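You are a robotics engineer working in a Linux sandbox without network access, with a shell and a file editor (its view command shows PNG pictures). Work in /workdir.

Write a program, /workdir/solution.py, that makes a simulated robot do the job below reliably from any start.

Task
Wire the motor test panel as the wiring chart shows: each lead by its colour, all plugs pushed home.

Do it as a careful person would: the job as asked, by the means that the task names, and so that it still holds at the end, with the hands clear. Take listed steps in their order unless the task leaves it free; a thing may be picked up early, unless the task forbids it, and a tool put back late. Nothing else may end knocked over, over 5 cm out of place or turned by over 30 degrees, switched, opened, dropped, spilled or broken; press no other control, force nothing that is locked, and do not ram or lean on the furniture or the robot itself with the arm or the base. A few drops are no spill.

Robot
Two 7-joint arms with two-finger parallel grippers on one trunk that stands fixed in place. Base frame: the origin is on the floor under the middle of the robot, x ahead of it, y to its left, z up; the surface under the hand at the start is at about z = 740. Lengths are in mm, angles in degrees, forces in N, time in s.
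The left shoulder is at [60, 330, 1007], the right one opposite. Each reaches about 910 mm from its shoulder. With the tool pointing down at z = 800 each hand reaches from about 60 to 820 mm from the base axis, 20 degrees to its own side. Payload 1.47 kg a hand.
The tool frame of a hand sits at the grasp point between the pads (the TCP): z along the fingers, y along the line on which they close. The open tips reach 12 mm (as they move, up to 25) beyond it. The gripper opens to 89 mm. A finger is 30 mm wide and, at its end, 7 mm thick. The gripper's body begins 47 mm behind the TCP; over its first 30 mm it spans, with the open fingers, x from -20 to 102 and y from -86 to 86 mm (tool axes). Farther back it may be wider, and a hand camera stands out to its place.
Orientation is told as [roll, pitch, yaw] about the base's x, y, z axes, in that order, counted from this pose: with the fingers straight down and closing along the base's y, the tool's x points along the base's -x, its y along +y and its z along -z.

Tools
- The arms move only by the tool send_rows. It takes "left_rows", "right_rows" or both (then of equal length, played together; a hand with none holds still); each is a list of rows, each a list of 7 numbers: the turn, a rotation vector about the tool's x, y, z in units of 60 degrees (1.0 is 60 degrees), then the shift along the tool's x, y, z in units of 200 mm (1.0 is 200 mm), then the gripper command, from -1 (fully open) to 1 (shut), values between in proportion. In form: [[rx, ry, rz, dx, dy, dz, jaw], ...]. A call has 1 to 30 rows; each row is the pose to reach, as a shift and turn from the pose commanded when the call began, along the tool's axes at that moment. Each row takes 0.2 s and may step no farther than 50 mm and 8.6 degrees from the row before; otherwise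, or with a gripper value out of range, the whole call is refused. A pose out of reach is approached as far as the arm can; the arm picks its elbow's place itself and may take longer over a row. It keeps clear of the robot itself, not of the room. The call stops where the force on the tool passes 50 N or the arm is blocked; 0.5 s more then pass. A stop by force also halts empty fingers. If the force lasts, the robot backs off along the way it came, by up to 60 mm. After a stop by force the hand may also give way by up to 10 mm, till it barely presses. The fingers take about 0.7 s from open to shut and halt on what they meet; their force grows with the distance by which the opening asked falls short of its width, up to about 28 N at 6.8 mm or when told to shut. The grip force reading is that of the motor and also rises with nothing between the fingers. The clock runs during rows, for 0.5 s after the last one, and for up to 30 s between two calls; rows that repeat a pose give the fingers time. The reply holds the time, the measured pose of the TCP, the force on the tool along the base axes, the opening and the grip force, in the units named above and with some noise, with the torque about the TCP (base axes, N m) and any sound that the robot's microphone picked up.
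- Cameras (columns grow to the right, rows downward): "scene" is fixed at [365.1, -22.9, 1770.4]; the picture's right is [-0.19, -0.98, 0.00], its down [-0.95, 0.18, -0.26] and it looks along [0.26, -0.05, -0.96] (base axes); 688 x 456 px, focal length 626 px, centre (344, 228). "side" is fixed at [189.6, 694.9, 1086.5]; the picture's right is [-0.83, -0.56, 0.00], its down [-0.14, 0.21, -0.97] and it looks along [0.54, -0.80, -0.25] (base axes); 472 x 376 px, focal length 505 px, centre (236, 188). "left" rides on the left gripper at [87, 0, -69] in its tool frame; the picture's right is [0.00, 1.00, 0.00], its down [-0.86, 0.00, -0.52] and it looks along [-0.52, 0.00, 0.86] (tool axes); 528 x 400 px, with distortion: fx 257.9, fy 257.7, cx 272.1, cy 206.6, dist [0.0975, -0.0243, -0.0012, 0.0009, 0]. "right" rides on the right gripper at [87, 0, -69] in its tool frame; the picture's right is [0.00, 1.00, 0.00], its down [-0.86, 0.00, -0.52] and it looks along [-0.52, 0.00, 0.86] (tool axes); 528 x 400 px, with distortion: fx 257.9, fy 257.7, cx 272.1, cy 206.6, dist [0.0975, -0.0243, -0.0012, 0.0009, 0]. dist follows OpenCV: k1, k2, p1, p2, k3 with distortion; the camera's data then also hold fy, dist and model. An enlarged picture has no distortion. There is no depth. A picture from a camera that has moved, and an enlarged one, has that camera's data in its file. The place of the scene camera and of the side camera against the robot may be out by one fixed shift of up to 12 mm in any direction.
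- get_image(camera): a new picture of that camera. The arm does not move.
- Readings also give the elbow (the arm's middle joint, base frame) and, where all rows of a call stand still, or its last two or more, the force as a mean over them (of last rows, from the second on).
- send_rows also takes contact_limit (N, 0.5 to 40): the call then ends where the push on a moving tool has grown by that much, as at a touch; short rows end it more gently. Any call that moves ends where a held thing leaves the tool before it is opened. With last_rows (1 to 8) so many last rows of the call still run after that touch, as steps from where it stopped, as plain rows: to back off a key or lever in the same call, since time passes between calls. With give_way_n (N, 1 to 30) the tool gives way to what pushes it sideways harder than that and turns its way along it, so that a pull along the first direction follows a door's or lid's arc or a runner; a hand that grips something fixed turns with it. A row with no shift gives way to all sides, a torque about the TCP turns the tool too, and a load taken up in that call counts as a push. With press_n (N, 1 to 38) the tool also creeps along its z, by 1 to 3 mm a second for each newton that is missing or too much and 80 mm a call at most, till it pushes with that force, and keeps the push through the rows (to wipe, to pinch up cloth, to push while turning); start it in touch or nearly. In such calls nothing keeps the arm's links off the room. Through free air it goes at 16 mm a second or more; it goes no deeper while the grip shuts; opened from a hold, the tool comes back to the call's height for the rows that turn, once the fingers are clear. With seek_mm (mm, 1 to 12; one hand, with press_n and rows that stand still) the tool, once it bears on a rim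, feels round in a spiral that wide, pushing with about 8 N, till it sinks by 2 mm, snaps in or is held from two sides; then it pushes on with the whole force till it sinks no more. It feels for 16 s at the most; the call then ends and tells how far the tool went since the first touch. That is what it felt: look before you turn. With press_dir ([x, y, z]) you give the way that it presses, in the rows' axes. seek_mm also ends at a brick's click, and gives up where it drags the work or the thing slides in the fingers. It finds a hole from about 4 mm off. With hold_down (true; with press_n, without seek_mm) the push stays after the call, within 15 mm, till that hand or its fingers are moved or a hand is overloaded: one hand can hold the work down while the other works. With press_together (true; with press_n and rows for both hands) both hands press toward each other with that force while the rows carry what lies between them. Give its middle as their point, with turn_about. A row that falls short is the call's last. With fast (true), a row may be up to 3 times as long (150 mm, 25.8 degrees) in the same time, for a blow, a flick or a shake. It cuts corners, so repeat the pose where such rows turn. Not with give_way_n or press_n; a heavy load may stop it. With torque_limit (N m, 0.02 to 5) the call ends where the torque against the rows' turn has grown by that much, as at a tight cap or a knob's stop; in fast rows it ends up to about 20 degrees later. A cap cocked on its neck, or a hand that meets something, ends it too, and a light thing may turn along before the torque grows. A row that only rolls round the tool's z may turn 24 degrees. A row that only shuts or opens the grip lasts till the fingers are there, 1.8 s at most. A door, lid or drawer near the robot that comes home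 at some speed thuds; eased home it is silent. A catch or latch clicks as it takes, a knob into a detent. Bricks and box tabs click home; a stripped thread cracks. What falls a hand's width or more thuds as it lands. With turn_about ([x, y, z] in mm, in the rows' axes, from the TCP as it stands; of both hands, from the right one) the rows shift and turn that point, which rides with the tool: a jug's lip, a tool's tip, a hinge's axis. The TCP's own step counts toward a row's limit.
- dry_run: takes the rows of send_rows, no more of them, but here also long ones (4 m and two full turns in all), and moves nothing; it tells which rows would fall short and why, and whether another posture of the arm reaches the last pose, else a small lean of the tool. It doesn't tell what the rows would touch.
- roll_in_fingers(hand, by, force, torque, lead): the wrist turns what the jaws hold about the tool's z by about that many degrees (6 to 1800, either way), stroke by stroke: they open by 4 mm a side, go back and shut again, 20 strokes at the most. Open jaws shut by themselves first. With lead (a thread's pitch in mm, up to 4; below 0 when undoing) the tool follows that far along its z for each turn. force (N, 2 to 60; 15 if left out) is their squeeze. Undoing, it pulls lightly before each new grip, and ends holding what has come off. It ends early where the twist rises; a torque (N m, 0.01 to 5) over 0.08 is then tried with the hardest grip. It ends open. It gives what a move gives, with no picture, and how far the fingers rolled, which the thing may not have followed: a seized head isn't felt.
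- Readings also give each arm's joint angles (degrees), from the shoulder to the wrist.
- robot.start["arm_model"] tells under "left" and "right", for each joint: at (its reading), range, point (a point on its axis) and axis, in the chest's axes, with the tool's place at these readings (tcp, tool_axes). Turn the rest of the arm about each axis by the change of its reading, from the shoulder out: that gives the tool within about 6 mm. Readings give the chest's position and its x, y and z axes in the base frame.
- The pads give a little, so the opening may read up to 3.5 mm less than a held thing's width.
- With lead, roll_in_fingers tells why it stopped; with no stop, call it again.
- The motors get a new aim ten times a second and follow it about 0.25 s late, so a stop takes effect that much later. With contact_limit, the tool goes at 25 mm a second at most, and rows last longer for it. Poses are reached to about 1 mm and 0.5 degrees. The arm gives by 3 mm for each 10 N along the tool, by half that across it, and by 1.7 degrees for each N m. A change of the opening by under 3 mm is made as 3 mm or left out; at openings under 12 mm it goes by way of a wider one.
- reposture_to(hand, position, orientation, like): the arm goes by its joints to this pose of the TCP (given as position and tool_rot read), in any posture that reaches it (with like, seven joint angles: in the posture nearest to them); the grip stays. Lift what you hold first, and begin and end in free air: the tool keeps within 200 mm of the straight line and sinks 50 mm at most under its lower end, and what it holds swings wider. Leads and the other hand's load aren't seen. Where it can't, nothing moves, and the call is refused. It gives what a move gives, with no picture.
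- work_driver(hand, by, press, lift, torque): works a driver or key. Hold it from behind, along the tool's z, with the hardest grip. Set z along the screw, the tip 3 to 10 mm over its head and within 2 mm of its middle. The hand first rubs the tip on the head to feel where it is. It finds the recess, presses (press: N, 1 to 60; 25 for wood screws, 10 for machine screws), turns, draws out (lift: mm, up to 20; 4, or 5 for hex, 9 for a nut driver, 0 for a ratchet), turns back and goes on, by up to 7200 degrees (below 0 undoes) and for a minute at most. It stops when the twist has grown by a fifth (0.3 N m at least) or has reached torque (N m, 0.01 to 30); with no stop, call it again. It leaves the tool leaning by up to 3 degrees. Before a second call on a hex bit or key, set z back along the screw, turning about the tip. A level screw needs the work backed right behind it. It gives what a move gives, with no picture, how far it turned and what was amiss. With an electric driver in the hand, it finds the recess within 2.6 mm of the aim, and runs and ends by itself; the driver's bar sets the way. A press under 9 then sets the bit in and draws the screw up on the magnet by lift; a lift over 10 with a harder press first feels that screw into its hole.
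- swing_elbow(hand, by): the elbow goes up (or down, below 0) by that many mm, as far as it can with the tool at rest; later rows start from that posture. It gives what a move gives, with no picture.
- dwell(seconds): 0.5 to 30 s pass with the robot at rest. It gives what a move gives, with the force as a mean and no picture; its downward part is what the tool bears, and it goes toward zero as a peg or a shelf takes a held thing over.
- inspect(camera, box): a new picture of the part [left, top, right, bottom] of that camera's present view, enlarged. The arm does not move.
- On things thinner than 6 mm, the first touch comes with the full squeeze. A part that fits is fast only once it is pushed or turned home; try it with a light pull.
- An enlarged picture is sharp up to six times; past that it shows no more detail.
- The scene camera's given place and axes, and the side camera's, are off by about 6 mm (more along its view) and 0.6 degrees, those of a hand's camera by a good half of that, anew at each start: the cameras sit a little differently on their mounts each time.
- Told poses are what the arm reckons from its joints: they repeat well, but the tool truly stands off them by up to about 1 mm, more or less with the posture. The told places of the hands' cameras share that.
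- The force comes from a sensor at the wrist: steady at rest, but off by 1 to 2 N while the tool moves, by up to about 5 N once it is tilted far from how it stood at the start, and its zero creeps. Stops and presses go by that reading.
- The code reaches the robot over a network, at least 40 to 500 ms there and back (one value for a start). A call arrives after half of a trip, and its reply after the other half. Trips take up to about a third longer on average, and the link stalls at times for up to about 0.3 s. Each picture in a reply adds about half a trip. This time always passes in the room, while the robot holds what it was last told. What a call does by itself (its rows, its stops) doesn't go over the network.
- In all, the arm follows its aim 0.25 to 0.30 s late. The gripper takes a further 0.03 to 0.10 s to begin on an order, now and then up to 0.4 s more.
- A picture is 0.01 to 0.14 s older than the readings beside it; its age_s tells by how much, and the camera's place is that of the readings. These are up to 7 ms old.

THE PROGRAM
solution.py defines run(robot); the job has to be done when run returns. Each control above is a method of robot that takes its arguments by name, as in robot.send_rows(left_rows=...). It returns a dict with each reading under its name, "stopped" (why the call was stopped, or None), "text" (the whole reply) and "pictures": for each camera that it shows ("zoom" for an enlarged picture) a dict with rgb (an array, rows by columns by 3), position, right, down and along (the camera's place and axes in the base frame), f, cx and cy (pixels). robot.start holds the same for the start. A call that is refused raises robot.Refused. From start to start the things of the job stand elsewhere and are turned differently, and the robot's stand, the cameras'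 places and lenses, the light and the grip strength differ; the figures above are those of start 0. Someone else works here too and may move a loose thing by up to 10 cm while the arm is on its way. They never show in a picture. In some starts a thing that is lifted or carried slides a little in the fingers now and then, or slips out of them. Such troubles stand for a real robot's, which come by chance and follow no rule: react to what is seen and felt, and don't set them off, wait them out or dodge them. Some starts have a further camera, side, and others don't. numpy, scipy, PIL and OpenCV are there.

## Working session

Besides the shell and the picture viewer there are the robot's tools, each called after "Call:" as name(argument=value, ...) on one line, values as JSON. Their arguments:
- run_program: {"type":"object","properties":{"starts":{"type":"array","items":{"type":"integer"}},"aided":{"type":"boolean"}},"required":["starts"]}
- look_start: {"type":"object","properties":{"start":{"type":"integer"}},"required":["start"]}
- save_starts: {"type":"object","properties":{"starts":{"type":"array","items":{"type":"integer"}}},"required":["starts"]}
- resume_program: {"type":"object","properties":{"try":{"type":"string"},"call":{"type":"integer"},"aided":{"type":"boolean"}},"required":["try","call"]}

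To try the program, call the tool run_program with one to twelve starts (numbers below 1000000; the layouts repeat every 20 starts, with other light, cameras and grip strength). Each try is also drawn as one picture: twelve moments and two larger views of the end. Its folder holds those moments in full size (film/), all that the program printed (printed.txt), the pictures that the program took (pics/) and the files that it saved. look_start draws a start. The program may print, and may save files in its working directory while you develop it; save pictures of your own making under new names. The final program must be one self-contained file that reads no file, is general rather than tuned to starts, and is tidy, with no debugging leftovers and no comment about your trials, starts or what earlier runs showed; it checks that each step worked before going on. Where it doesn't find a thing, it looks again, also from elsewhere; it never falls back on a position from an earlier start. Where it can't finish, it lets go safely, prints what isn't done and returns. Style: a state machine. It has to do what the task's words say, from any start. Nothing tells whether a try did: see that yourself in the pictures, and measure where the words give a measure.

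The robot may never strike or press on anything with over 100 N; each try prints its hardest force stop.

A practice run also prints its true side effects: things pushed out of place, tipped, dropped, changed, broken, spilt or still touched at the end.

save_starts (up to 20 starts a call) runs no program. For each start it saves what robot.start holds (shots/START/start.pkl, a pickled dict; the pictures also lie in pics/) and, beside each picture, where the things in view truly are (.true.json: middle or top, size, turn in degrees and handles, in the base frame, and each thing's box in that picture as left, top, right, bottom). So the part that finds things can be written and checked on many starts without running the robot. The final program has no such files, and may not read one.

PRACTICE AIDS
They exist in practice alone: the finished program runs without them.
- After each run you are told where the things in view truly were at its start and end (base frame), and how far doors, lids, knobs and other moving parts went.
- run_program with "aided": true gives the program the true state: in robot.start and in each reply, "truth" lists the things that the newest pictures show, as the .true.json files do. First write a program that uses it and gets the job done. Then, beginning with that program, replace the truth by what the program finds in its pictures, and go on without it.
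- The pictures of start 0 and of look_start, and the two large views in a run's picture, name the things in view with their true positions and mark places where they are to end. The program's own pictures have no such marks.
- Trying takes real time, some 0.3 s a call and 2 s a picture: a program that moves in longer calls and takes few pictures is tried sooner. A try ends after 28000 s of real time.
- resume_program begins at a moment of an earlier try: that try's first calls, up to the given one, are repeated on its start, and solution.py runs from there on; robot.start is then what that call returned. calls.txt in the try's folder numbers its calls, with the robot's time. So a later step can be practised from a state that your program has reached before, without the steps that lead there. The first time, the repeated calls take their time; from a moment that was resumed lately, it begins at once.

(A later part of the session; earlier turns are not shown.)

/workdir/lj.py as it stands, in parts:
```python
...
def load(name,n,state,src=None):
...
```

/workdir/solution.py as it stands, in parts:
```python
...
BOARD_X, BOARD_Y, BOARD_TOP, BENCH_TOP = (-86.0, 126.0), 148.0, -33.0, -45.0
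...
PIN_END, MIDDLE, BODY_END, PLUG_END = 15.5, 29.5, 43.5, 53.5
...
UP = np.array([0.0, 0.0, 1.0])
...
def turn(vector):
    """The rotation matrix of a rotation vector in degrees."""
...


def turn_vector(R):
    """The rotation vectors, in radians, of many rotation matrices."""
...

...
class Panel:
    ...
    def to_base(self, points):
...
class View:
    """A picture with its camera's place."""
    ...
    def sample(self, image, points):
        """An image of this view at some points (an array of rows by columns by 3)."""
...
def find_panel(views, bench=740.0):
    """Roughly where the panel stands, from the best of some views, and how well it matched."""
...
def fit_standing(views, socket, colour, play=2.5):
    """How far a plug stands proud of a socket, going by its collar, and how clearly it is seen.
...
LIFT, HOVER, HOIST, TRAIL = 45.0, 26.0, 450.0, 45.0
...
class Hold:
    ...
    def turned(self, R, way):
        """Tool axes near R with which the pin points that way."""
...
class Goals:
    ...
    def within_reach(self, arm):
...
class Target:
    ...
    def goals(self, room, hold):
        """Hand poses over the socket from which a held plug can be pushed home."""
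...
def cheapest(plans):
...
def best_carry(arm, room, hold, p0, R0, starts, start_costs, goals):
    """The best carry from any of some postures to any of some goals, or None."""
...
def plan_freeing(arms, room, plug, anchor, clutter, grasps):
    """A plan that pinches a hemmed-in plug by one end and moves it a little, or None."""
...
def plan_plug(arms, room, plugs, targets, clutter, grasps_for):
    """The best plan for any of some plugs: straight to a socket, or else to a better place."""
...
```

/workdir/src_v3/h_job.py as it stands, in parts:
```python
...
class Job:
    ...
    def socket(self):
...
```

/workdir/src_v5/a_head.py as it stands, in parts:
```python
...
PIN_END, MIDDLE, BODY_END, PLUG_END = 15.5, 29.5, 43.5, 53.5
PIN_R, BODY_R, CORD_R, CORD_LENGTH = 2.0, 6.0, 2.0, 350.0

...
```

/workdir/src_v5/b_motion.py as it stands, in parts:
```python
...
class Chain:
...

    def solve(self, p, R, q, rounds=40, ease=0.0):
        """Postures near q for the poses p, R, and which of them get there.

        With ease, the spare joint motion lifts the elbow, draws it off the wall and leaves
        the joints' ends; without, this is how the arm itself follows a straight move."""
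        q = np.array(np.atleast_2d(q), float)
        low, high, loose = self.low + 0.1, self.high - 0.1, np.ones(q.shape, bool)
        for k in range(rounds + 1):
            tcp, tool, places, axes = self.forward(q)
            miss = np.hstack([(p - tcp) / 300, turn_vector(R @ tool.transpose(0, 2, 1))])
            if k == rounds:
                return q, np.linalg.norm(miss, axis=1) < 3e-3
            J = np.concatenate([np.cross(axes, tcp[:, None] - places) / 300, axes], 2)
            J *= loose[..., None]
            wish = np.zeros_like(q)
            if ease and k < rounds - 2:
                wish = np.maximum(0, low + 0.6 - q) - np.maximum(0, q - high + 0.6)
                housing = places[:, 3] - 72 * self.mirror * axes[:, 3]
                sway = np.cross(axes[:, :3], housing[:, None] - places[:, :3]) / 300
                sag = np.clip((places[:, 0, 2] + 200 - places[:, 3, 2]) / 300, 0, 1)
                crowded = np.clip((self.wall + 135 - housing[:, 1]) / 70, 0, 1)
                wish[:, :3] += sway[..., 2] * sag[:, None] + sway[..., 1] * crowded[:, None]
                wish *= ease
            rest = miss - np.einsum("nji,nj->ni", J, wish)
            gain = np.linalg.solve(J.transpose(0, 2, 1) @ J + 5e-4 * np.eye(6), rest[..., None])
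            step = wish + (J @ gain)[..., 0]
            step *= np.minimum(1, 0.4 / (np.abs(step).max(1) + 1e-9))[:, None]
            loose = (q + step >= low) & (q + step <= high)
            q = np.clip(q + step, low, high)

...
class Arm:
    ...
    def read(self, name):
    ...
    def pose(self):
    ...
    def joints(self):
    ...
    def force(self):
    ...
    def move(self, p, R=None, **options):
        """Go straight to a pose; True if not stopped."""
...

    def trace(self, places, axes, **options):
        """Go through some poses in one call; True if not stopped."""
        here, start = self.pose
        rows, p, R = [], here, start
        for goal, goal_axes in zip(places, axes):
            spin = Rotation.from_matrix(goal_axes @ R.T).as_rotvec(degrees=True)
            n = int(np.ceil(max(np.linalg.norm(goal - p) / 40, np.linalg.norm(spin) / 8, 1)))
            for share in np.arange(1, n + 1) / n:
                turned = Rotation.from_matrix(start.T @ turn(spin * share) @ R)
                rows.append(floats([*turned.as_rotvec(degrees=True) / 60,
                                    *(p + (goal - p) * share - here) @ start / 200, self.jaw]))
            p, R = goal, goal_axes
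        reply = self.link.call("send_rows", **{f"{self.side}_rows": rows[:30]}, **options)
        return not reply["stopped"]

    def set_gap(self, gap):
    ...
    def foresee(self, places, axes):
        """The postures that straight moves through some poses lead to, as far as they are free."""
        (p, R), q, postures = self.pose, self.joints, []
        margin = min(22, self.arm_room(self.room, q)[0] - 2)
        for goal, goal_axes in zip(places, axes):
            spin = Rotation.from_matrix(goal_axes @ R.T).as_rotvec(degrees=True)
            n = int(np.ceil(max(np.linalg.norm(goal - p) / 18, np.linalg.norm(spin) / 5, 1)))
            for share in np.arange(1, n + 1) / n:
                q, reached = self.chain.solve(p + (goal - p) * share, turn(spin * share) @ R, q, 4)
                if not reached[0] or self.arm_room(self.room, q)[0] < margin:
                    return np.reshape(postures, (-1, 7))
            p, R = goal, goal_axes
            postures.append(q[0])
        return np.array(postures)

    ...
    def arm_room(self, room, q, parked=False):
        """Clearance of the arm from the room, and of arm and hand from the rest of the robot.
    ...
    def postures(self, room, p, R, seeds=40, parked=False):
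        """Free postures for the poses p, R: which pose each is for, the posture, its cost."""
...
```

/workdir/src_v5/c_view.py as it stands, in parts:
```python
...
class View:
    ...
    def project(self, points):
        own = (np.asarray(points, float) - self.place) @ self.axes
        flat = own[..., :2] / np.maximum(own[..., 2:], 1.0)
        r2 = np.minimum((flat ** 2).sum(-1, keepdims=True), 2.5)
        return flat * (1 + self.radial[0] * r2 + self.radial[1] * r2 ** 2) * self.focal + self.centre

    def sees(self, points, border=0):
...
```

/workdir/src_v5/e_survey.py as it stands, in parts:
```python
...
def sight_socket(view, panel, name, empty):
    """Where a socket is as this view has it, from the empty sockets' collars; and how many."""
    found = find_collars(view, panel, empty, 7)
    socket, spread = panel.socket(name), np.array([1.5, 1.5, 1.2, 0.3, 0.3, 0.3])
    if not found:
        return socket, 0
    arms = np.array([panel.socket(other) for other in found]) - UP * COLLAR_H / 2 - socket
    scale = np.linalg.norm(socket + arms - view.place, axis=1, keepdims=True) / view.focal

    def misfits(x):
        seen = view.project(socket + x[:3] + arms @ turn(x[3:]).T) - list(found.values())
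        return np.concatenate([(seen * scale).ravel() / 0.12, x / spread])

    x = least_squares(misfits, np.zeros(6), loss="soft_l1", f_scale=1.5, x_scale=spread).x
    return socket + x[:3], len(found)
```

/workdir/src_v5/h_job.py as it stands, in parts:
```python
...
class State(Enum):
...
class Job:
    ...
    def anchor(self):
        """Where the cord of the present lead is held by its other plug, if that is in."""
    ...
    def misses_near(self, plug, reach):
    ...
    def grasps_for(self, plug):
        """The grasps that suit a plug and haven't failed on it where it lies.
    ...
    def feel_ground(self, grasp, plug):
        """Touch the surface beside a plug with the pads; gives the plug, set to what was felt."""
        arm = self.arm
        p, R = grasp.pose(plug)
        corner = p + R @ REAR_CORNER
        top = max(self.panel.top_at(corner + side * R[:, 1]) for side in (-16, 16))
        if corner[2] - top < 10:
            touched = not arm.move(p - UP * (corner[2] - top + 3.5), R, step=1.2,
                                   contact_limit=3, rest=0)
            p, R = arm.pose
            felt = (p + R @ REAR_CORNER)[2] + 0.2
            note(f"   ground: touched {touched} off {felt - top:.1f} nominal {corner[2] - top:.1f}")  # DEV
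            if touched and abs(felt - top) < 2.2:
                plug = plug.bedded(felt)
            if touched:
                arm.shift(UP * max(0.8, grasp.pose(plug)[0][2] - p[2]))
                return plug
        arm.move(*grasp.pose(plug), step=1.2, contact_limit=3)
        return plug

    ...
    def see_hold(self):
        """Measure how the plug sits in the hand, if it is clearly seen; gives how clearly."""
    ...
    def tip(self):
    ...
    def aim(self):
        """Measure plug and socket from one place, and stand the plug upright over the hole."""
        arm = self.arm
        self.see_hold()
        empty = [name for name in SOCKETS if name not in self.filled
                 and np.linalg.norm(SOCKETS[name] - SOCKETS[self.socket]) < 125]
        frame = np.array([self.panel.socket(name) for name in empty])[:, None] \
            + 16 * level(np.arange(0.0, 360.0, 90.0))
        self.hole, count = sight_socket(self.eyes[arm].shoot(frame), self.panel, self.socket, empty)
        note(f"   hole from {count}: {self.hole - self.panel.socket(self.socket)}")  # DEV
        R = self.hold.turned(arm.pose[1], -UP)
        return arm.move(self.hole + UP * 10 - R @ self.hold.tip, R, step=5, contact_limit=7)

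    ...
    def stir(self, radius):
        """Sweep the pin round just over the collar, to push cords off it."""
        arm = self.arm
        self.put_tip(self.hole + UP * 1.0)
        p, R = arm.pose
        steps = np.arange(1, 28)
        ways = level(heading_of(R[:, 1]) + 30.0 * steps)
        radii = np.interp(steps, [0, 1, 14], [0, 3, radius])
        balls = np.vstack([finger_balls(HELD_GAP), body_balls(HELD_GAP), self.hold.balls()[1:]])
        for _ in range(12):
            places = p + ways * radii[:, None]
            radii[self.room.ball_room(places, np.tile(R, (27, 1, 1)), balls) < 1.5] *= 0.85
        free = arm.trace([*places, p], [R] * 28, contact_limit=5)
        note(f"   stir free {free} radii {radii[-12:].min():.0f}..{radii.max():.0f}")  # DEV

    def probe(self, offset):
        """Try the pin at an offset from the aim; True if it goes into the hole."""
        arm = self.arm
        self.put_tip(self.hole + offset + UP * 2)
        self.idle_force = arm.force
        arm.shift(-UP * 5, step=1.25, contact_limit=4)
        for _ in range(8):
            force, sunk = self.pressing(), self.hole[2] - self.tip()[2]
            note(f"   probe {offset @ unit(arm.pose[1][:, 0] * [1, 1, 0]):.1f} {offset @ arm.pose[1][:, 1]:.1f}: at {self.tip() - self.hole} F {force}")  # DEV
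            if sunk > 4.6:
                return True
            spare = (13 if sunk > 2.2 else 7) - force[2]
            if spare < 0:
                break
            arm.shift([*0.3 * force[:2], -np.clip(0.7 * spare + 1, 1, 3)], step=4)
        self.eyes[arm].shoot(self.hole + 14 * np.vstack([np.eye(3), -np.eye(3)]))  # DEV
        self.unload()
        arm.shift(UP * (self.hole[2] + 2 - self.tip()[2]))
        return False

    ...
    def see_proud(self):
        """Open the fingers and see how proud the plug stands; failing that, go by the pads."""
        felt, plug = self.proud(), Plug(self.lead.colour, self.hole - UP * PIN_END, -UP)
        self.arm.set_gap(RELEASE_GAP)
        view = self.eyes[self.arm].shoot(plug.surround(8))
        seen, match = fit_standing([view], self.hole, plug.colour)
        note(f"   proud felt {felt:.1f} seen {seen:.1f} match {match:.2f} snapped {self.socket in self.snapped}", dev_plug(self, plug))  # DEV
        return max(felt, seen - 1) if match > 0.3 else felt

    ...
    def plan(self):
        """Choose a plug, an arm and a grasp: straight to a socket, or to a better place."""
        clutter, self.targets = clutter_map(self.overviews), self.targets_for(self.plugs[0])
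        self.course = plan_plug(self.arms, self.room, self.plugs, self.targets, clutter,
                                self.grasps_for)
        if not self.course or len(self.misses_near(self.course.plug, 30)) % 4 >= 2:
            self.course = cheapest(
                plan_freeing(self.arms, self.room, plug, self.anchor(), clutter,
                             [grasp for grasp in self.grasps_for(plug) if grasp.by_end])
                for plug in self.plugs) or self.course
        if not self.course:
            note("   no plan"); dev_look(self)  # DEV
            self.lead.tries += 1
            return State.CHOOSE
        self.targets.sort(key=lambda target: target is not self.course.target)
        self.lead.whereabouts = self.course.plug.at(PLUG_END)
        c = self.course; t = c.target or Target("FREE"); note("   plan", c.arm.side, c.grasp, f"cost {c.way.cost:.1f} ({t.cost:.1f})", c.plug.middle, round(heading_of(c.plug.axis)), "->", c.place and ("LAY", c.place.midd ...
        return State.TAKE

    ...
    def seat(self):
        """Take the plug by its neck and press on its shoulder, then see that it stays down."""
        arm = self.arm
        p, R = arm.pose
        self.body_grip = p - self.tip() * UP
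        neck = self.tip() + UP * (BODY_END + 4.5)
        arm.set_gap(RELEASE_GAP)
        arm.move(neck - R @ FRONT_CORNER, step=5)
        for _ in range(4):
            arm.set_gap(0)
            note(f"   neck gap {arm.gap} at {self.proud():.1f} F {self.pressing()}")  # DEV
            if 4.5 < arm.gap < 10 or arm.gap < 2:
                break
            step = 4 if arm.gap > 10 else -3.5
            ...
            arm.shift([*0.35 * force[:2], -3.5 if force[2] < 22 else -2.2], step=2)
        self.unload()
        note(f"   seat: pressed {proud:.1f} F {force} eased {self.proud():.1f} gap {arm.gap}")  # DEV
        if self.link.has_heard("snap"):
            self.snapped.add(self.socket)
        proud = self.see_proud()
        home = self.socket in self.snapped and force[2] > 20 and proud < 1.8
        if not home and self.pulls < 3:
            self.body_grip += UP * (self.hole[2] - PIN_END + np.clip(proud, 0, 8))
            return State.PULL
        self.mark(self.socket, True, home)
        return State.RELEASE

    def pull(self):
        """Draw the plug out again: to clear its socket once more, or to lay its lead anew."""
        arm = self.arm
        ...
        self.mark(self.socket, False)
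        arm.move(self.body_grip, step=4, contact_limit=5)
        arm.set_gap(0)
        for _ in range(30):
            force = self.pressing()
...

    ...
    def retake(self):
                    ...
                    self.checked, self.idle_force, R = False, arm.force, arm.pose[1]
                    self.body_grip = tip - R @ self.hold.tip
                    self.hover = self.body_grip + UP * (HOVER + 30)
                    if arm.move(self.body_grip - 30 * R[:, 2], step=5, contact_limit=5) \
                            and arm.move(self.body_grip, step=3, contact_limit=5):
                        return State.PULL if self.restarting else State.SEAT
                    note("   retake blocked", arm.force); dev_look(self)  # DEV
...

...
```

```bash
cd /workdir && python3 - <<'EOF'
import re
def sub(path, old, new, count=1):
    s=open(path).read()
    assert s.count(old)>=1, (path, old)
    assert s.count(old)==count, (path, old, s.count(old))
    open(path,'w').write(s.replace(old,new))
B='src/b_motion.py'; H='src/h_job.py'
sub(B,'''    def solve(self, p, R, q, rounds=40, ease=0.0):
        """Postures near q for the poses p, R, and which of them get there.

        With ease, the spare joint motion lifts the elbow, draws it off the wall and leaves
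        the joints' ends; without, this is how the arm itself follows a straight move."""
        q = np.array(np.atleast_2d(q), float)
        low, high, loose = self.low + 0.1, self.high - 0.1, np.ones(q.shape, bool)
''','''    def solve(self, p, R, q, rounds=40, ease=0.0, spare=0.1):
        """Postures near q for the poses p, R, and which of them get there.

        The joints keep off their ends by spare.  With ease, the free joint motion lifts the
        elbow, draws it off the wall and leaves the joints' ends; without, this is how the arm
        itself follows a straight move."""
        q = np.array(np.atleast_2d(q), float)
        low, high, loose = self.low + spare, self.high - spare, np.ones(q.shape, bool)
''')
sub(B,'''        margin = min(22, self.arm_room(self.room, q)[0] - 2)
''','''        margin = min(22, self.arm_room(self.room, q)[0] - 2)
        spare = np.clip(np.minimum(q - self.chain.low, self.chain.high - q) - 0.04, 0.02, 0.1)
''')
sub(B,'''                q, reached = self.chain.solve(p + (goal - p) * share, turn(spin * share) @ R, q, 4)
''','''                q, reached = self.chain.solve(p + (goal - p) * share, turn(spin * share) @ R, q, 4,
                                              spare=spare)
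''')
sub(B,'''    def trace(self, places, axes, **options):''','''    def move_exactly(self, p, R, **options):
        """Go straight to a pose, and make up for what the joints lag; True if not stopped."""
        for _ in range(3):
            if not self.move(p, R, **options):
                return False
            if np.linalg.norm(self.pose[0] - p) < 0.8:
                break
        return True

    def trace(self, places, axes, **options):''')

# 1
sub(H,'''        seen, match = fit_standing([view], self.hole, plug.colour)
''','''        seen, match = fit_standing([view], self.panel.socket(self.socket), plug.colour, 1.0)
''')
sub(H,'''return max(felt, seen - 1) if match > 0.3 else felt''','''return seen if match > 0.3 else felt''')
# 2
sub(H,'''        self.body_grip = p - self.tip() * UP
''','''        sunk_grip = p - self.tip() * UP
''')
sub(H,'''            self.body_grip += UP * (self.hole[2] - PIN_END + np.clip(proud, 0, 8))
''','''            self.body_grip = sunk_grip + UP * (self.hole[2] - PIN_END + np.clip(proud, 0, 8)), R
''')
sub(H,'''        arm.move(self.body_grip, step=4, contact_limit=5)
        arm.set_gap(0)
''','''        arm.move_exactly(*self.body_grip, step=4, contact_limit=5)
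        arm.set_gap(0)
''')
sub(H,'''            arm.move(self.body_grip, step=4, contact_limit=5)
            return State.SEAT''','''            arm.move_exactly(*self.body_grip, step=4, contact_limit=5)
            return State.SEAT''')
sub(H,'''                    self.body_grip = tip - R @ self.hold.tip
                    self.hover = self.body_grip + UP * (HOVER + 30)
                    if arm.move(self.body_grip - 30 * R[:, 2], step=5, contact_limit=5) \\
                            and arm.move(self.body_grip, step=3, contact_limit=5):
''','''                    p = tip - R @ self.hold.tip
                    self.body_grip, self.hover = (p, R), p + UP * (HOVER + 30)
                    if arm.move(p - 30 * R[:, 2], R, step=5, contact_limit=5) \\
                            and arm.move_exactly(p, R, step=3, contact_limit=5):
''')
# 3
sub(H,'''        self.course = plan_plug(self.arms, self.room, self.plugs, self.targets, clutter,
                                self.grasps_for)
        if not self.course or len(self.misses_near(self.course.plug, 30)) % 4 >= 2:
            self.course = cheapest(
                plan_freeing(self.arms, self.room, plug, self.anchor(), clutter,
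                             [grasp for grasp in self.grasps_for(plug) if grasp.by_end])
                for plug in self.plugs) or self.course
''','''
        def taking(stubborn):
            plugs = [plug for plug in self.plugs
                     if (len(self.misses_near(plug, 30)) % 4 >= 2) == stubborn]
            return plan_plug(self.arms, self.room, plugs, self.targets, clutter, self.grasps_for)

        def freeing(plug):
            return plan_freeing(self.arms, self.room, plug, self.anchor(), clutter,
                                [grasp for grasp in self.grasps_for(plug) if grasp.by_end])

        self.course = taking(False) or cheapest(map(freeing, self.plugs)) or taking(True)
''')
# 4
sub(H,'''        arm = self.arm
        self.see_hold()
        empty =''','''        arm = self.arm
        self.see_hold()
        R = self.hold.turned(arm.pose[1], -UP)
        if np.linalg.norm(turn_vector((R @ arm.pose[1].T)[None])) > np.radians(4):
            arm.move(self.tip() - R @ self.hold.tip, R, step=5, contact_limit=7)
            self.see_hold()
        empty =''')
sub(H,'''            if sunk > 4.6:
                return True
            spare = (13 if sunk > 2.2 else 7) - force[2]
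            if spare < 0:
                break
''','''            spare = (13 if sunk > 2.2 else 7) - force[2]
            astray = np.linalg.norm((self.tip() - self.hole - offset)[:2]) > 4
            if sunk > 4.6 and not astray:
                return True
            if spare < 0 or astray:
                break
''')
# 5
sub(H,'''        arm = self.arm
        for target in self.targets:
            way = best_carry(arm, self.room, self.hold, *arm.pose, arm.joints[None], np.zeros(1),
                             target.goals(self.room, self.hold).within_reach(arm))
''','''        arm = self.arm
        starts = np.array([arm.joints, *(self.course.way.postures[:1] if self.course else ())])
        for target in self.targets:
            way = best_carry(arm, self.room, self.hold, *arm.pose, starts, np.arange(len(starts)),
                             target.goals(self.room, self.hold).within_reach(arm))
''')
EOF
sh mk.sh && python3 - <<'EOF'
import sys; sys.path.insert(0,'/workdir')
import lj
m,job=lj.load('024_start27',442,'CHOOSE','/workdir/solution.py'); globals().update({k:v for k,v in m.__dict__.items() if not k.startswith('__')})
arm=job.arm; p,R=arm.pose; print(np.degrees(arm.joints))
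for goal in (p-25*R[:,2],p+15*UP,p+90*UP): print(np.degrees(arm.foresee([goal],[R])))
m,job=lj.load('024_start17',800,'CARRY','/workdir/solution.py'); globals().update({k:v for k,v in m.__dict__.items() if not k.startswith('__')})
arm=job.arm; w=job.course.way
starts=np.array([arm.joints,w.postures[0]])
print(np.degrees(starts))
for t in job.targets[:2]:
    way=best_carry(arm,job.room,job.hold,*arm.pose,starts,np.arange(2),t.goals(job.room,job.hold).within_reach(arm)); print(way and (way.cost,np.degrees(way.postures[:5])))
EOF
grep -n "probe" runs/024_start*/notes.txt | awk -F'at ' '{print $2}' | sed 's/F.*//' | tr -d '[]' | awk '{d=sqrt($1*$1+$2*$2); if ($3<-4.6) print d}' | sort -n | tail -12
```

```text
[ 109.4  -60.9 -105.1  125.2  -80.7    7.5 -170.9]
[[ 102.6  -66.   -98.8  128.6  -81.5   14.  -173.2]]
[[ 107.9  -61.  -102.2  125.8  -77.8    9.6 -172.9]]
[[ 104.1  -75.   -84.   124.   -79.7   31.9 -173.2]]
[[  5.   46.7   7.1  76.3 -32.1  83.1 140.9]
 [  2.3  47.   11.1  76.3 -34.4  83.8 141.7]]
(7.8145898748146525, array([[  2.3,  47. ,  11.1,  76.3, -34.4,  83.8, 141.7],
       [  3.7,  45.3,   9.1,  75.5, -33. ,  85.6, 140.5],
       [  4.9,  43.2,   7.7,  74.4, -31.7,  88. , 138.6],
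       [  5.9,  41.3,   6.5,  72.3, -30.7,  91.4, 136.4],
       [  7. ,  39.3,   5.5,  69.5, -29.9,  95.4, 134.2]]))
None
1.60312
1.78045
2
2
2.20227
2.47588
2.50799
2.68701
3.10644
3.11448
3.31361
5.57584
```

```bash
cd /workdir && awk '/^-- .* #8[6-9][0-9] /{f=1} f' runs/024_start14/notes.txt | cut -c1-200 | head -120
```

```text
-- 1541s #861 SEAT green [2796]
   neck gap 6.5 at 7.6 F [ 0.3  0.  -0.1]
      * 868 heard: snap
   seat: pressed 0.7 F [-1.7 -0.1 29.4] eased 1.1 gap 6.5
   proud felt 1.1 seen 0.5 match 0.83 snapped True at [ 639.3 -144.3  796.2] h-180 p-90 err [-0.7  0.7  0.2] tilt 1
-- 1563s #877 RELEASE green [2860]
   released at [ 639.3 -144.3  796.2] h-180 p-90 err [-0.7  0.7  0.2] tilt 1
-- 1576s #881 CHOOSE green [2872]
-- 1576s #881 FIND green [2872]
   spot 0.89 fit 0.86 at [ 429.8 -132.7  748.9] h-153 p-17 err [-0.2  0.3 -0.1] tilt 74
-- 1587s #892 PLAN green [2885]
   plan left Grasp(angle=55, station=29.5, flipped=False, gap=26.0, cost=0.8) cost 2.1 (0.0) [ 432.3 -131.4  749.8] -153 -> None MOTOR IN None
-- 1587s #892 TAKE green [2885]
   refit 0.86 moved [-0.1  0.3 -0.1] pitch -17 -17 bed -0.1 views 2 at [ 429.7 -132.3  748.8] h-153 p-17 err [-0.3  0.7 -0.2] tilt 74
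   ground: touched True off 1.0 nominal 8.1
   down: short 0.1 off [-0.1 -0.   0.1]
   gap 12.2
   hold 0.82 moved [0.  0.4 0. ] free 0.82 [0.1 0.4 1.5] a52 at [ 429.5 -131.6  794.7] h-153 p-17 err [-0.5  0.4  0.7] tilt 74
-- 1623s #909 CARRY green [2921]
   carry cost 1.2 to heading 165 top 969
-- 1640s #914 ENTER green [2963]
   hold 0.75 moved [ 0.5 -0.2  0. ] free 0.75 [ 0.6 -0.2  1. ] a52 at [539.6  40.9 881.7] h44 p-90 err [-0.4 -0.1 -0.3] tilt 1
   hole from 0: [0. 0. 0.]
   collar: touched True at 1.5 abs 786.0 F [-1.7  0.5  0.7]
   stir free True radii 11..11
   probe 0.0 0.0: at [-0.1 -0.2 -3. ] F [-0.  -0.   0.4]
   probe 0.0 0.0: at [-0.3 -0.  -5.7] F [-0.3  0.   0.6]
-- 1667s #929 PUSH green [3060]
   push 11.9 F [-0.6  0.6  4.9]
-- 1672s #933 SEAT green [3070]
   neck gap 6.5 at 7.7 F [-0.  -0.5 -0.1]
      * 942 heard: snap
      * 943 stopped in row 4 (left hand): the force on the tool passed its limit at 50 N (the readings are from after the 
   seat: pressed -0.3 F [-2.2  1.9 25.7] eased -0.3 gap 7.9
   proud felt -0.3 seen 3.5 match 0.87 snapped True at [540.   41.6 796.5] h-180 p-90 err [ 0.   0.6 -2.5] tilt 1
-- 1701s #954 PULL green [3143]
   pull -16.9 F [-0.9 -1.6  0.2] gap 9.7
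   pull -16.7 F [ 0.1 -2.7 -3.9] gap 9.4
-- 1710s #959 SEAT green [3152]
   neck gap 2.9 at 10.2 F [ 0.1 -0.2  0.9]
   neck gap 6.5 at 5.8 F [ 0.1 -0.   0.4]
      * 973 stopped in row 3 (left hand): the force on the tool passed its limit at 54 N (the readings are from after the 
   seat: pressed -1.1 F [-2.   1.2 26.5] eased -0.5 gap 6.8
   proud felt -0.5 seen 2.5 match 0.79 snapped True at [540.   41.6 796.5] h-180 p-90 err [ 0.   0.6 -0.5] tilt 0
-- 1746s #986 RELEASE green [3244]
   released at [540.   41.6 796.5] h-180 p-90 err [ 0.   0.6 -0.5] tilt 0
-- 1759s #990 CHOOSE green [3255]
-- 1759s #990 CHECK green [3255]
   check red SUPPLY OUT was True proud 0.0 match 0.46 at [639.7 -50.7 795.5] h-180 p-90 err [-0.3  0.3 -0.5] tilt 0
   check red FUSE IN was True proud 0.0 match 0.67 at [539.7 -58.4 795.5] h-180 p-90 err [-0.3  0.6 -0.5] tilt 1
   check black SUPPLY IN was True proud 0.0 match 0.57 at [639.9  -8.7 795.5] h-180 p-90 err [-0.1  0.3 -0.5] tilt 0
   check black MOTOR OUT was True proud 0.5 match 0.56 at [539.9  -0.4 795.5] h-180 p-90 err [-0.1  0.6 -0.5] tilt 1
   check blue METER IN was True proud 0.0 match 0.58 at [ 639.5 -102.7  795.5] h-180 p-90 err [-0.5  0.3 -0.5] tilt 0
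   check blue LAMP OUT was True proud 0.0 match 0.53 at [640.1  43.3 795.5] h-180 p-90 err [ 0.1  0.3 -0.5] tilt 0
   check yellow LAMP IN was True proud 0.0 match 0.63 at [640.2  85.3 795.5] h-180 p-90 err [ 0.2  0.3 -0.5] tilt 0
   check yellow FUSE OUT was True proud 0.5 match 0.64 at [ 539.5 -100.4  795.5] h-180 p-90 err [-0.5  0.6 -0.5] tilt 0
   check green METER OUT was True proud 0.5 match 0.60 at [ 639.4 -144.7  795.5] h-180 p-90 err [-0.6  0.3 -0.5] tilt 0
   check green MOTOR IN was True proud 2.0 match 0.65 at [540.   41.6 795.5] h-180 p-90 err [ 0.   0.6 -1.5] tilt 0
-- 1800s #1023 CHOOSE green [3288]
-- 1800s #1023 FINISH green [3288]
   final red SUPPLY OUT at [639.7 -50.7 795.5] h-180 p-90 err [-0.3  0.3 -0.5] tilt 0
   final red FUSE IN at [539.7 -58.4 795.5] h-180 p-90 err [-0.3  0.6 -0.5] tilt 1
   final black SUPPLY IN at [639.9  -8.7 795.5] h-180 p-90 err [-0.1  0.3 -0.5] tilt 0
   final black MOTOR OUT at [539.9  -0.4 795.5] h-180 p-90 err [-0.1  0.6 -0.5] tilt 1
   final blue METER IN at [ 639.5 -102.7  795.5] h-180 p-90 err [-0.5  0.3 -0.5] tilt 0
   final blue LAMP OUT at [640.1  43.3 795.5] h-180 p-90 err [ 0.1  0.3 -0.5] tilt 0
   final yellow LAMP IN at [640.2  85.3 795.5] h-180 p-90 err [ 0.2  0.3 -0.5] tilt 0
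   final yellow FUSE OUT at [ 539.5 -100.4  795.5] h-180 p-90 err [-0.5  0.6 -0.5] tilt 0
   final green METER OUT at [ 639.4 -144.7  795.5] h-180 p-90 err [-0.6  0.3 -0.5] tilt 0
   final green MOTOR IN at [540.   41.6 795.5] h-180 p-90 err [ 0.   0.6 -1.5] tilt 0
```

```bash
cd /workdir && echo "024_start14 933 SEAT" > resume.txt && sed -i 's/^DEV_LIMIT=.*/DEV_LIMIT=1150/' src/dev.py && sh mk.sh && sed -n 928,936p runs/024_start14/calls.txt | cut -c1-150; sed -n 930,935p runs/024_start14/log.txt | cut -c1-150
```

```text
928 1665.8 s send_rows
929 1667.0 s send_rows
930 1668.3 s send_rows
931 1669.5 s send_rows
932 1670.7 s send_rows
933 1672.0 s send_rows
934 1673.2 s send_rows
935 1675.8 s send_rows
936 1677.1 s send_rows
930 t=1668.3 send l [516.5, 47.7, 819.4] [-0.2, -55.0, -14.7] F[-2.9  1.4  2.6] g12.2 q[  39   16   -4  133 -144   27  -20] el[ 165  249 1273]  
931 t=1669.5 send l [516.2, 47.6, 816.4] [-0.2, -55.0, -14.7] F[-3.   1.4  3. ] g12.2 q[  39   17   -4  133 -144   27  -20] el[ 167  248 1272]  
932 t=1670.7 send l [516.2, 47.6, 814.6] [-0.3, -55.3, -14.6] F[-2.4  1.4  4.1] g12.2 q[  39   17   -4  133 -144   28  -19] el[ 168  247 1272]  
933 t=1672.0 send l [516.1, 47.6, 814.6] [-0.3, -55.1, -14.6] F[-0.1  0.   1.6] g12.2 q[  39   17   -4  133 -144   28  -19] el[ 168  247 1272]  
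934 t=1673.2 send l [515.1, 48.3, 813.8] [-0.1, -54.6, -14.8] F[-1.5  0.6 -0.1] g22.7 q[  39   17   -4  133 -144   27  -20] el[ 168  247 1272]  
935 t=1675.8 send l [529.6, 44.4, 849.3] [-0.1, -54.7, -14.7] F[-1.8  0.8 -0.8] g22.7 q[  39   14   -6  130 -140   22  -26] el[ 157  258 1279]  
```

Call:
resume_program(try="024_start14", call=933, aided=true)

```text
start 14: the program ran to its end; ended at 1958 s after 166 calls; force stops 0; side effects: none; picture: runs/025_start14/film.png
truly, at the start (base frame, mm): red lead middle [539.0, -267.0, 747.0]; red plug middle [430.0, -243.0, 746.0], turned -95.0 degrees; red plug middle [426.0, -286.0, 746.0], turned -95.0 degrees; yellow lead middle [551.0, 175.0, 743.0]; yellow plug middle [437.0, 187.0, 746.0], turned -85.0 degrees; yellow plug middle [440.0, 144.0, 746.0], turned -85.0 degrees; blue lead middle [630.0, -296.0, 743.0]; blue plug middle [527.0, -244.0, 746.0], turned -107.0 degrees; blue plug middle [517.0, -284.0, 746.0], turned -102.0 degrees; green lead middle [611.0, -341.0, 745.0]; green plug middle [493.0, -370.0, 746.0], turned -69.0 degrees; green plug middle [524.0, -404.0, 746.0], turned -70.0 degrees; black lead middle [645.0, 283.0, 743.0]; black plug middle [531.0, 270.0, 746.0], turned -73.0 degrees; black plug middle [544.0, 229.0, 746.0], turned -73.0 degrees
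truly, at the end (base frame, mm): red lead middle [560.0, -14.0, 811.0]; red plug middle [540.0, -59.0, 796.0], turned 76.0 degrees; red plug middle [640.0, -51.0, 796.0], turned 116.0 degrees; yellow lead middle [575.0, 10.0, 846.0]; yellow plug middle [540.0, -101.0, 796.0], turned -26.0 degrees; yellow plug middle [640.0, 85.0, 796.0], turned 82.0 degrees; blue lead middle [584.0, -30.0, 833.0]; blue plug middle [640.0, -103.0, 796.0], turned 39.0 degrees; blue plug middle [640.0, 43.0, 796.0], turned -82.0 degrees; green lead middle [567.0, -62.0, 851.0]; green plug middle [640.0, -145.0, 796.0], turned -139.0 degrees; green plug middle [540.0, 42.0, 796.0], turned 29.0 degrees; black lead middle [566.0, -64.0, 836.0]; black plug middle [540.0, -1.0, 796.0], turned 120.0 degrees; black plug middle [640.0, -9.0, 796.0], turned -61.0 degrees; melted brown coupler middle [522.0, 480.0, 747.0], turned -90.0 degrees
```

```bash
cd /workdir && cut -c1-190 runs/025_start14/notes.txt | head -90
```

```text
-- 1672s #933 SEAT green [0]
   neck gap 6.5 at 7.8 F [ 0.1 -0.6 -0.1]
      * 942 heard: snap
   seat: pressed 0.9 F [-1.3 -0.2 25.1] eased 1.2 gap 6.8
   proud felt 1.2 seen 2.5 match 0.70 snapped True at [540.   41.6 796.5] h-180 p-90 err [ 0.   0.6 -0.5] tilt 1
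-- 1694s #949 PULL green [45]
   pull -12.3 F [-0.2 -0.3  0.1] gap 12.2
   pull -10.9 F [ 0.7 -0.7 -3.7] gap 12.2
   pull -5.8 F [-1.3  0.3 -3.6] gap 12.2
      * 955 heard: pop
   pull -2.4 F [ 0.9 -0.4  0.3] gap 12.2
   pull 1.2 F [-0.   0.  -0.1] gap 12.2
   pull 4.2 F [-0.2  0.  -0. ] gap 12.2
   pull 8.7 F [ 0.   0.1 -0.1] gap 12.2
   pull 11.5 F [-0. -0. -0.] gap 12.2
   pull 15.5 F [-0.1  0.  -0.1] gap 12.2
-- 1732s #965 ENTER green [107]
   hold 0.75 moved [3.  0.4 0. ] free 0.75 [3.  0.4 1.7] a51 at [539.8  41.  878.1] h42 p-90 err [-1.2  1.  -0.9] tilt 2
   hole from 0: [0. 0. 0.]
   collar: touched True at -0.1 abs 784.3 F [-1.8  0.9 -0.1]
   stir free True radii 20..20
   probe 0.0 0.0: at [-0.3  0.2 -1.1] F [-0.  0.  0.]
   probe 0.0 0.0: at [ 0.2 -0.  -1.1] F [-1.5  1.   4.6]
   probe 0.0 0.0: at [-0.8  0.3 -5.5] F [-0.4 -0.6  1.5]
-- 1764s #982 PUSH green [190]
   push 12.1 F [-1.6  0.6 10.5]
-- 1770s #987 SEAT green [199]
   neck gap 6.1 at 7.2 F [-0.3 -0.6 -0.3]
      * 995 heard: snap
   seat: pressed 0.3 F [-1.4  1.1 29. ] eased 0.6 gap 6.1
   proud felt 0.6 seen 2.5 match 0.81 snapped True at [540.   41.6 795.3] h-180 p-90 err [ 0.  -0.4 -2.7] tilt 1
-- 1794s #1004 PULL green [260]
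   pull -12.3 F [ 0.2 -0.2 -0. ] gap 12.2
   pull -11.2 F [ 0.9 -0.9 -3.3] gap 12.2
   pull -4.7 F [-0.  -0.5 -5.9] gap 12.2
      * 1010 heard: pop
   pull -1.8 F [ 0.4  0.2 -1.5] gap 12.2
   pull 1.4 F [ 0.1 -0.4 -0.2] gap 12.2
   pull 4.8 F [ 0.  -0.3 -0.1] gap 12.2
   pull 8.4 F [-0.1 -0.2 -0.2] gap 12.2
   pull 11.9 F [ 0.  -0.3 -0.1] gap 12.2
   pull 15.4 F [ 0.  -0.3 -0.2] gap 12.2
-- 1830s #1020 ENTER green [352]
   hold 0.74 moved [ 1.6 -0.1 -0. ] free 0.74 [ 1.6 -0.1 -0.6] a55 at [539.5  40.3 876.9] h11 p-90 err [-0.5  0.3 -1.1] tilt 0
   hole from 0: [0. 0. 0.]
   collar: touched True at -0.6 abs 783.9 F [-2.   0.8 -0.1]
   stir free True radii 18..29
   probe 0.0 0.0: at [-0.   0.3 -2.4] F [-0.1 -0.6  0.4]
   probe 0.0 0.0: at [ 0.1 -0.  -4.7] F [-0.9 -0.3  2.4]
-- 1863s #1034 PUSH green [487]
   push 11.6 F [-1.6  0.4 10.3]
-- 1870s #1040 SEAT green [506]
   neck gap 6.1 at 8.9 F [-0.1 -0.6 -0.1]
      * 1047 heard: snap
   seat: pressed 1.2 F [-2.1  0.7 29.1] eased 1.1 gap 6.1
   proud felt 1.1 seen 1.0 match 0.75 snapped True at [540.   41.6 794.9] h-180 p-90 err [ 0.  -0.4 -1.1] tilt 1
-- 1894s #1057 RELEASE green [559]
   released at [540.   41.6 794.9] h-180 p-90 err [ 0.  -0.4 -1.1] tilt 1
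-- 1906s #1061 CHOOSE green [567]
-- 1906s #1061 CHECK green [567]
   check red SUPPLY OUT was True proud 0.0 match 0.48 at [639.7 -50.7 795.5] h-180 p-90 err [-0.3  0.3 -0.5] tilt 0
   check red FUSE IN was True proud 0.5 match 0.68 at [539.7 -58.4 795.5] h-180 p-90 err [-0.3  0.6 -0.5] tilt 0
   check black SUPPLY IN was True proud 0.0 match 0.57 at [639.9  -8.7 795.5] h-180 p-90 err [-0.1  0.3 -0.5] tilt 0
   check black MOTOR OUT was True proud 1.0 match 0.55 at [539.9  -0.4 795.5] h-180 p-90 err [-0.1  0.6 -0.5] tilt 1
   check blue METER IN was True proud 0.0 match 0.58 at [ 639.5 -102.7  795.5] h-180 p-90 err [-0.5  0.3 -0.5] tilt 0
   check blue LAMP OUT was True proud 0.0 match 0.57 at [640.1  43.3 795.5] h-180 p-90 err [ 0.1  0.3 -0.5] tilt 0
   check yellow LAMP IN was True proud 0.0 match 0.60 at [640.2  85.3 795.5] h-180 p-90 err [ 0.2  0.3 -0.5] tilt 0
   check yellow FUSE OUT was True proud 0.5 match 0.65 at [ 539.5 -100.4  795.5] h-180 p-90 err [-0.5  0.6 -0.5] tilt 0
   check green METER OUT was True proud 0.5 match 0.61 at [ 639.4 -144.7  795.5] h-180 p-90 err [-0.6  0.3 -0.5] tilt 0
   check green MOTOR IN was True proud 0.0 match 0.68 at [540.   41.6 795.5] h-180 p-90 err [ 0.  -0.4 -0.5] tilt 1
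-- 1947s #1094 CHOOSE green [593]
-- 1947s #1094 FINISH green [593]
   final red SUPPLY OUT at [639.7 -50.7 795.5] h-180 p-90 err [-0.3  0.3 -0.5] tilt 0
   final red FUSE IN at [539.7 -58.4 795.5] h-180 p-90 err [-0.3  0.6 -0.5] tilt 0
   final black SUPPLY IN at [639.9  -8.7 795.5] h-180 p-90 err [-0.1  0.3 -0.5] tilt 0
   final black MOTOR OUT at [539.9  -0.4 795.5] h-180 p-90 err [-0.1  0.6 -0.5] tilt 1
   final blue METER IN at [ 639.5 -102.7  795.5] h-180 p-90 err [-0.5  0.3 -0.5] tilt 0
   final blue LAMP OUT at [640.1  43.3 795.5] h-180 p-90 err [ 0.1  0.3 -0.5] tilt 0
   final yellow LAMP IN at [640.2  85.3 795.5] h-180 p-90 err [ 0.2  0.3 -0.5] tilt 0
   final yellow FUSE OUT at [ 539.5 -100.4  795.5] h-180 p-90 err [-0.5  0.6 -0.5] tilt 0
   final green METER OUT at [ 639.4 -144.7  795.5] h-180 p-90 err [-0.6  0.3 -0.5] tilt 0
   final green MOTOR IN at [540.   41.6 795.5] h-180 p-90 err [ 0.  -0.4 -0.5] tilt 1
```

View /workdir/runs/025_start14/film.png

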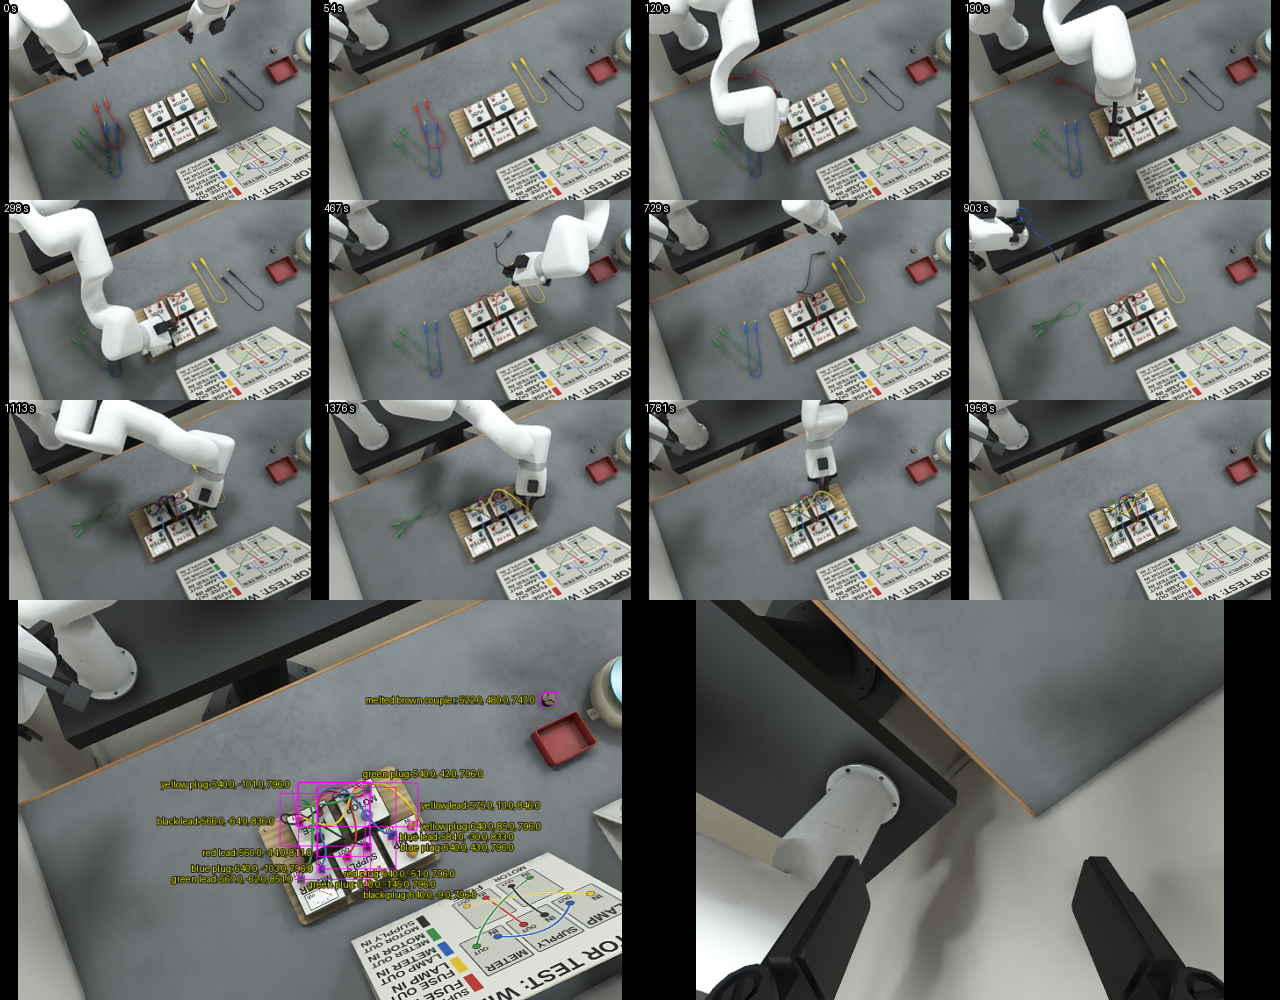

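```bash
cd /workdir && sed -i 's/^DEV_LIMIT=.*/DEV_LIMIT=1500/' src/dev.py && rm -rf src_v6 && cp -r src src_v6 && cat > mkfinal.sh <<'EOF'
cd /workdir
cat src/[a-h]_*.py | grep -v '  # DEV$' > solution.py
python3 -c "import solution"
EOF
sh mkfinal.sh && wc solution.py && grep -n -i "dev\b\|dev_\|note(" solution.py; awk 'length>100{print FILENAME": "FNR": "length}' solution.py; python3 - <<'EOF'
import ast,collections,re
src=open('/workdir/solution.py').read(); t=ast.parse(src)
# unused locals
for f in ast.walk(t):
    if isinstance(f,ast.FunctionDef):
        st=collections.Counter(); ld=collections.Counter()
        for n in ast.walk(f):
            if isinstance(n,ast.Name): (st if isinstance(n.ctx,ast.Store) else ld)[n.id]+=1
        for a in f.args.args:
            if a.arg not in ld and a.arg not in('self','cls'): print('unused arg',f.name,a.arg)
        for k in st:
            if k not in ld and k!='_': print('unused local',f.name,k)
# unused globals / methods / attributes
words=collections.Counter(re.findall(r'\w+',src))
for n in ast.walk(t):
    if isinstance(n,(ast.FunctionDef,ast.ClassDef)) and words[n.name]==1 and words[n.name.upper()]==0: print('unused def',n.name)
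for n in t.body:
    if isinstance(n,ast.Assign):
        for x in ast.walk(n.targets[0]):
            if isinstance(x,ast.Name) and words[x.id]==1: print('unused const',x.id)
S=collections.Counter(); L=collections.Counter()
for n in ast.walk(t):
    if isinstance(n,ast.Attribute): (S if isinstance(n.ctx,ast.Store) else L)[n.attr]+=1
print('attrs never read',[k for k in S if k not in L])
import builtins
names=set(dir(builtins))|{n.name for n in ast.walk(t) if isinstance(n,(ast.FunctionDef,ast.ClassDef))}|{n.id for n in ast.walk(t) if isinstance(n,ast.Name) and isinstance(n.ctx,ast.Store)}|{a.arg for a in ast.walk(t) if isinstance(a,ast.arg)}|{(a.asname or a.name) for a in ast.walk(t) if isinstance(a,ast.alias)}
print('undefined',{n.id for n in ast.walk(t) if isinstance(n,ast.Name) and n.id not in names})
EOF
grep -n -B3 -A2 '^# -----' solution.py | cut -c1-80; cat -A solution.py | awk '/^\$$/{c++; if(c>2) print "3+ blank at " NR; next}{c=0}'
```

```text
  2329  13535 109169 solution.py
solution.py: 656: 101
unused local aim count
unused local stir free
unused const CORD_R
attrs never read []
undefined {'fault'}
117-        return self.bench
118-
119-
120:# ---------------------------------------------------------------- arms and 
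121-
122-# How far the cords' arches stand out from the plugs' own room: most of them
--
631-        return came
632-
633-
634:# ---------------------------------------------------------------- cameras
635-
636-class View:
--
844-    return socket + x[:3], len(found)
845-
846-
847:# ---------------------------------------------------------------- finding p
848-
849-@dataclass
--
1100-    return clutter
1101-
1102-
1103:# ---------------------------------------------------------------- planning
1104-
1105-OPEN_GAP, HELD_GAP, RELEASE_GAP = 26.0, 12.0, 23.0
--
1566-    return best
1567-
1568-
1569:# ---------------------------------------------------------------- the job
1570-
1571-class State(Enum):
```

```bash
cd /workdir && python3 - <<'EOF'
def sub(path, old, new, count=1):
    s=open(path).read()
    assert s.count(old)==count, (path, old, s.count(old))
    open(path,'w').write(s.replace(old,new))
sub('src/a_head.py','PIN_R, BODY_R, CORD_R, CORD_LENGTH = 2.0, 6.0, 2.0, 350.0','PIN_R, BODY_R, CORD_LENGTH = 2.0, 6.0, 350.0')
sub('src/c_view.py','''        return flat * (1 + self.radial[0] * r2 + self.radial[1] * r2 ** 2) * self.focal + self.centre
''','''        bent = flat * (1 + self.radial[0] * r2 + self.radial[1] * r2 ** 2)
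        return bent * self.focal + self.centre
''')
sub('src/e_survey.py',"from the empty sockets' collars; and how many.","from the empty sockets' collars.")
sub('src/e_survey.py','        return socket, 0\n','        return socket\n')
sub('src/e_survey.py','return socket + x[:3], len(found)','return socket + x[:3]')
sub('src/h_job.py','self.hole, count = sight_socket','self.hole = sight_socket')
sub('src/h_job.py','hole from {count}: ','hole: ')
sub('src/h_job.py','        free = arm.trace([*places, p], [R] * 28, contact_limit=5)\n','        arm.trace([*places, p], [R] * 28, contact_limit=5)\n')
sub('src/h_job.py','stir free {free} radii',"stir stopped {self.link.last['stopped']} radii")
EOF
sh mkfinal.sh; ls shots | tr '\n' ' '; ls shots/3 shots/3/pics
```

```text
0 1 10 11 12 13 14 15 16 17 18 19 2 3 4 5 6 7 8 9 shots/3:
pics
start.pkl

shots/3/pics:
000_left.json
000_left.png
000_left.true.json
000_right.json
000_right.png
000_right.true.json
000_scene.json
000_scene.png
000_scene.true.json
000_side.json
000_side.png
000_side.true.json
```

Call:
save_starts(starts=[900100,900121,900142,900163,900184,900205,512346,512367,77008,77029,77050,77071])

```text
shots/900100: start.pkl, pics/000_scene.true.json, pics/000_right.true.json, pics/000_left.true.json, pics/000_side.true.json
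shots/900121: start.pkl, pics/000_scene.true.json, pics/000_right.true.json, pics/000_left.true.json, pics/000_side.true.json
shots/900142: start.pkl, pics/000_scene.true.json, pics/000_right.true.json, pics/000_left.true.json, pics/000_side.true.json
shots/900163: start.pkl, pics/000_scene.true.json, pics/000_right.true.json, pics/000_left.true.json, pics/000_side.true.json
shots/900184: start.pkl, pics/000_scene.true.json, pics/000_right.true.json, pics/000_left.true.json, pics/000_side.true.json
shots/900205: start.pkl, pics/000_scene.true.json, pics/000_right.true.json, pics/000_left.true.json, pics/000_side.true.json
shots/512346: start.pkl, pics/000_scene.true.json, pics/000_right.true.json, pics/000_left.true.json, pics/000_side.true.json
shots/512367: start.pkl, pics/000_scene.true.json, pics/000_right.true.json, pics/000_left.true.json, pics/000_side.true.json
shots/77008: start.pkl, pics/000_scene.true.json, pics/000_right.true.json, pics/000_left.true.json, pics/000_side.true.json
shots/77029: start.pkl, pics/000_scene.true.json, pics/000_right.true.json, pics/000_left.true.json, pics/000_side.true.json
shots/77050: start.pkl, pics/000_scene.true.json, pics/000_right.true.json, pics/000_left.true.json, pics/000_side.true.json
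shots/77071: start.pkl, pics/000_scene.true.json, pics/000_right.true.json, pics/000_left.true.json, pics/000_side.true.json
```

```bash
cd /workdir && cat > charts.py <<'EOF'
import pickle,glob,json,sys,numpy as np,cv2
import solution as S
tiles=[]
for n in sys.argv[1:]:
    st=pickle.load(open(f'shots/{n}/start.pkl','rb'))
    views=[S.View(p) for p in st['pictures'].values()]
    panel,match=S.find_panel(views)
    v=S.View(st['pictures']['scene'])
    s,y=np.meshgrid(np.arange(330,-10,-1.3),np.arange(390,-290,-1.6),indexing='ij')
    own=np.stack([S.BOARD_X[1]+12+0.423*s,y,S.BENCH_TOP+0.906*s],-1)
    img=v.sample(v.rgb,panel.to_base(own))[:,:,::-1].copy()
    cv2.putText(img,f'{n} m{match:.2f}',(4,14),0,0.5,(255,0,255),1); tiles.append(img)
while len(tiles)%4: tiles.append(tiles[0]*0)
cv2.imwrite('v/m.png',np.vstack([np.hstack(tiles[i:i+4]) for i in range(0,len(tiles),4)]))
EOF
python3 charts.py 0 1 2 3 900100 900121 900142 900163 900184 900205 512346 512367 77008 77029 77050 77071
```

```text
(no output)
```

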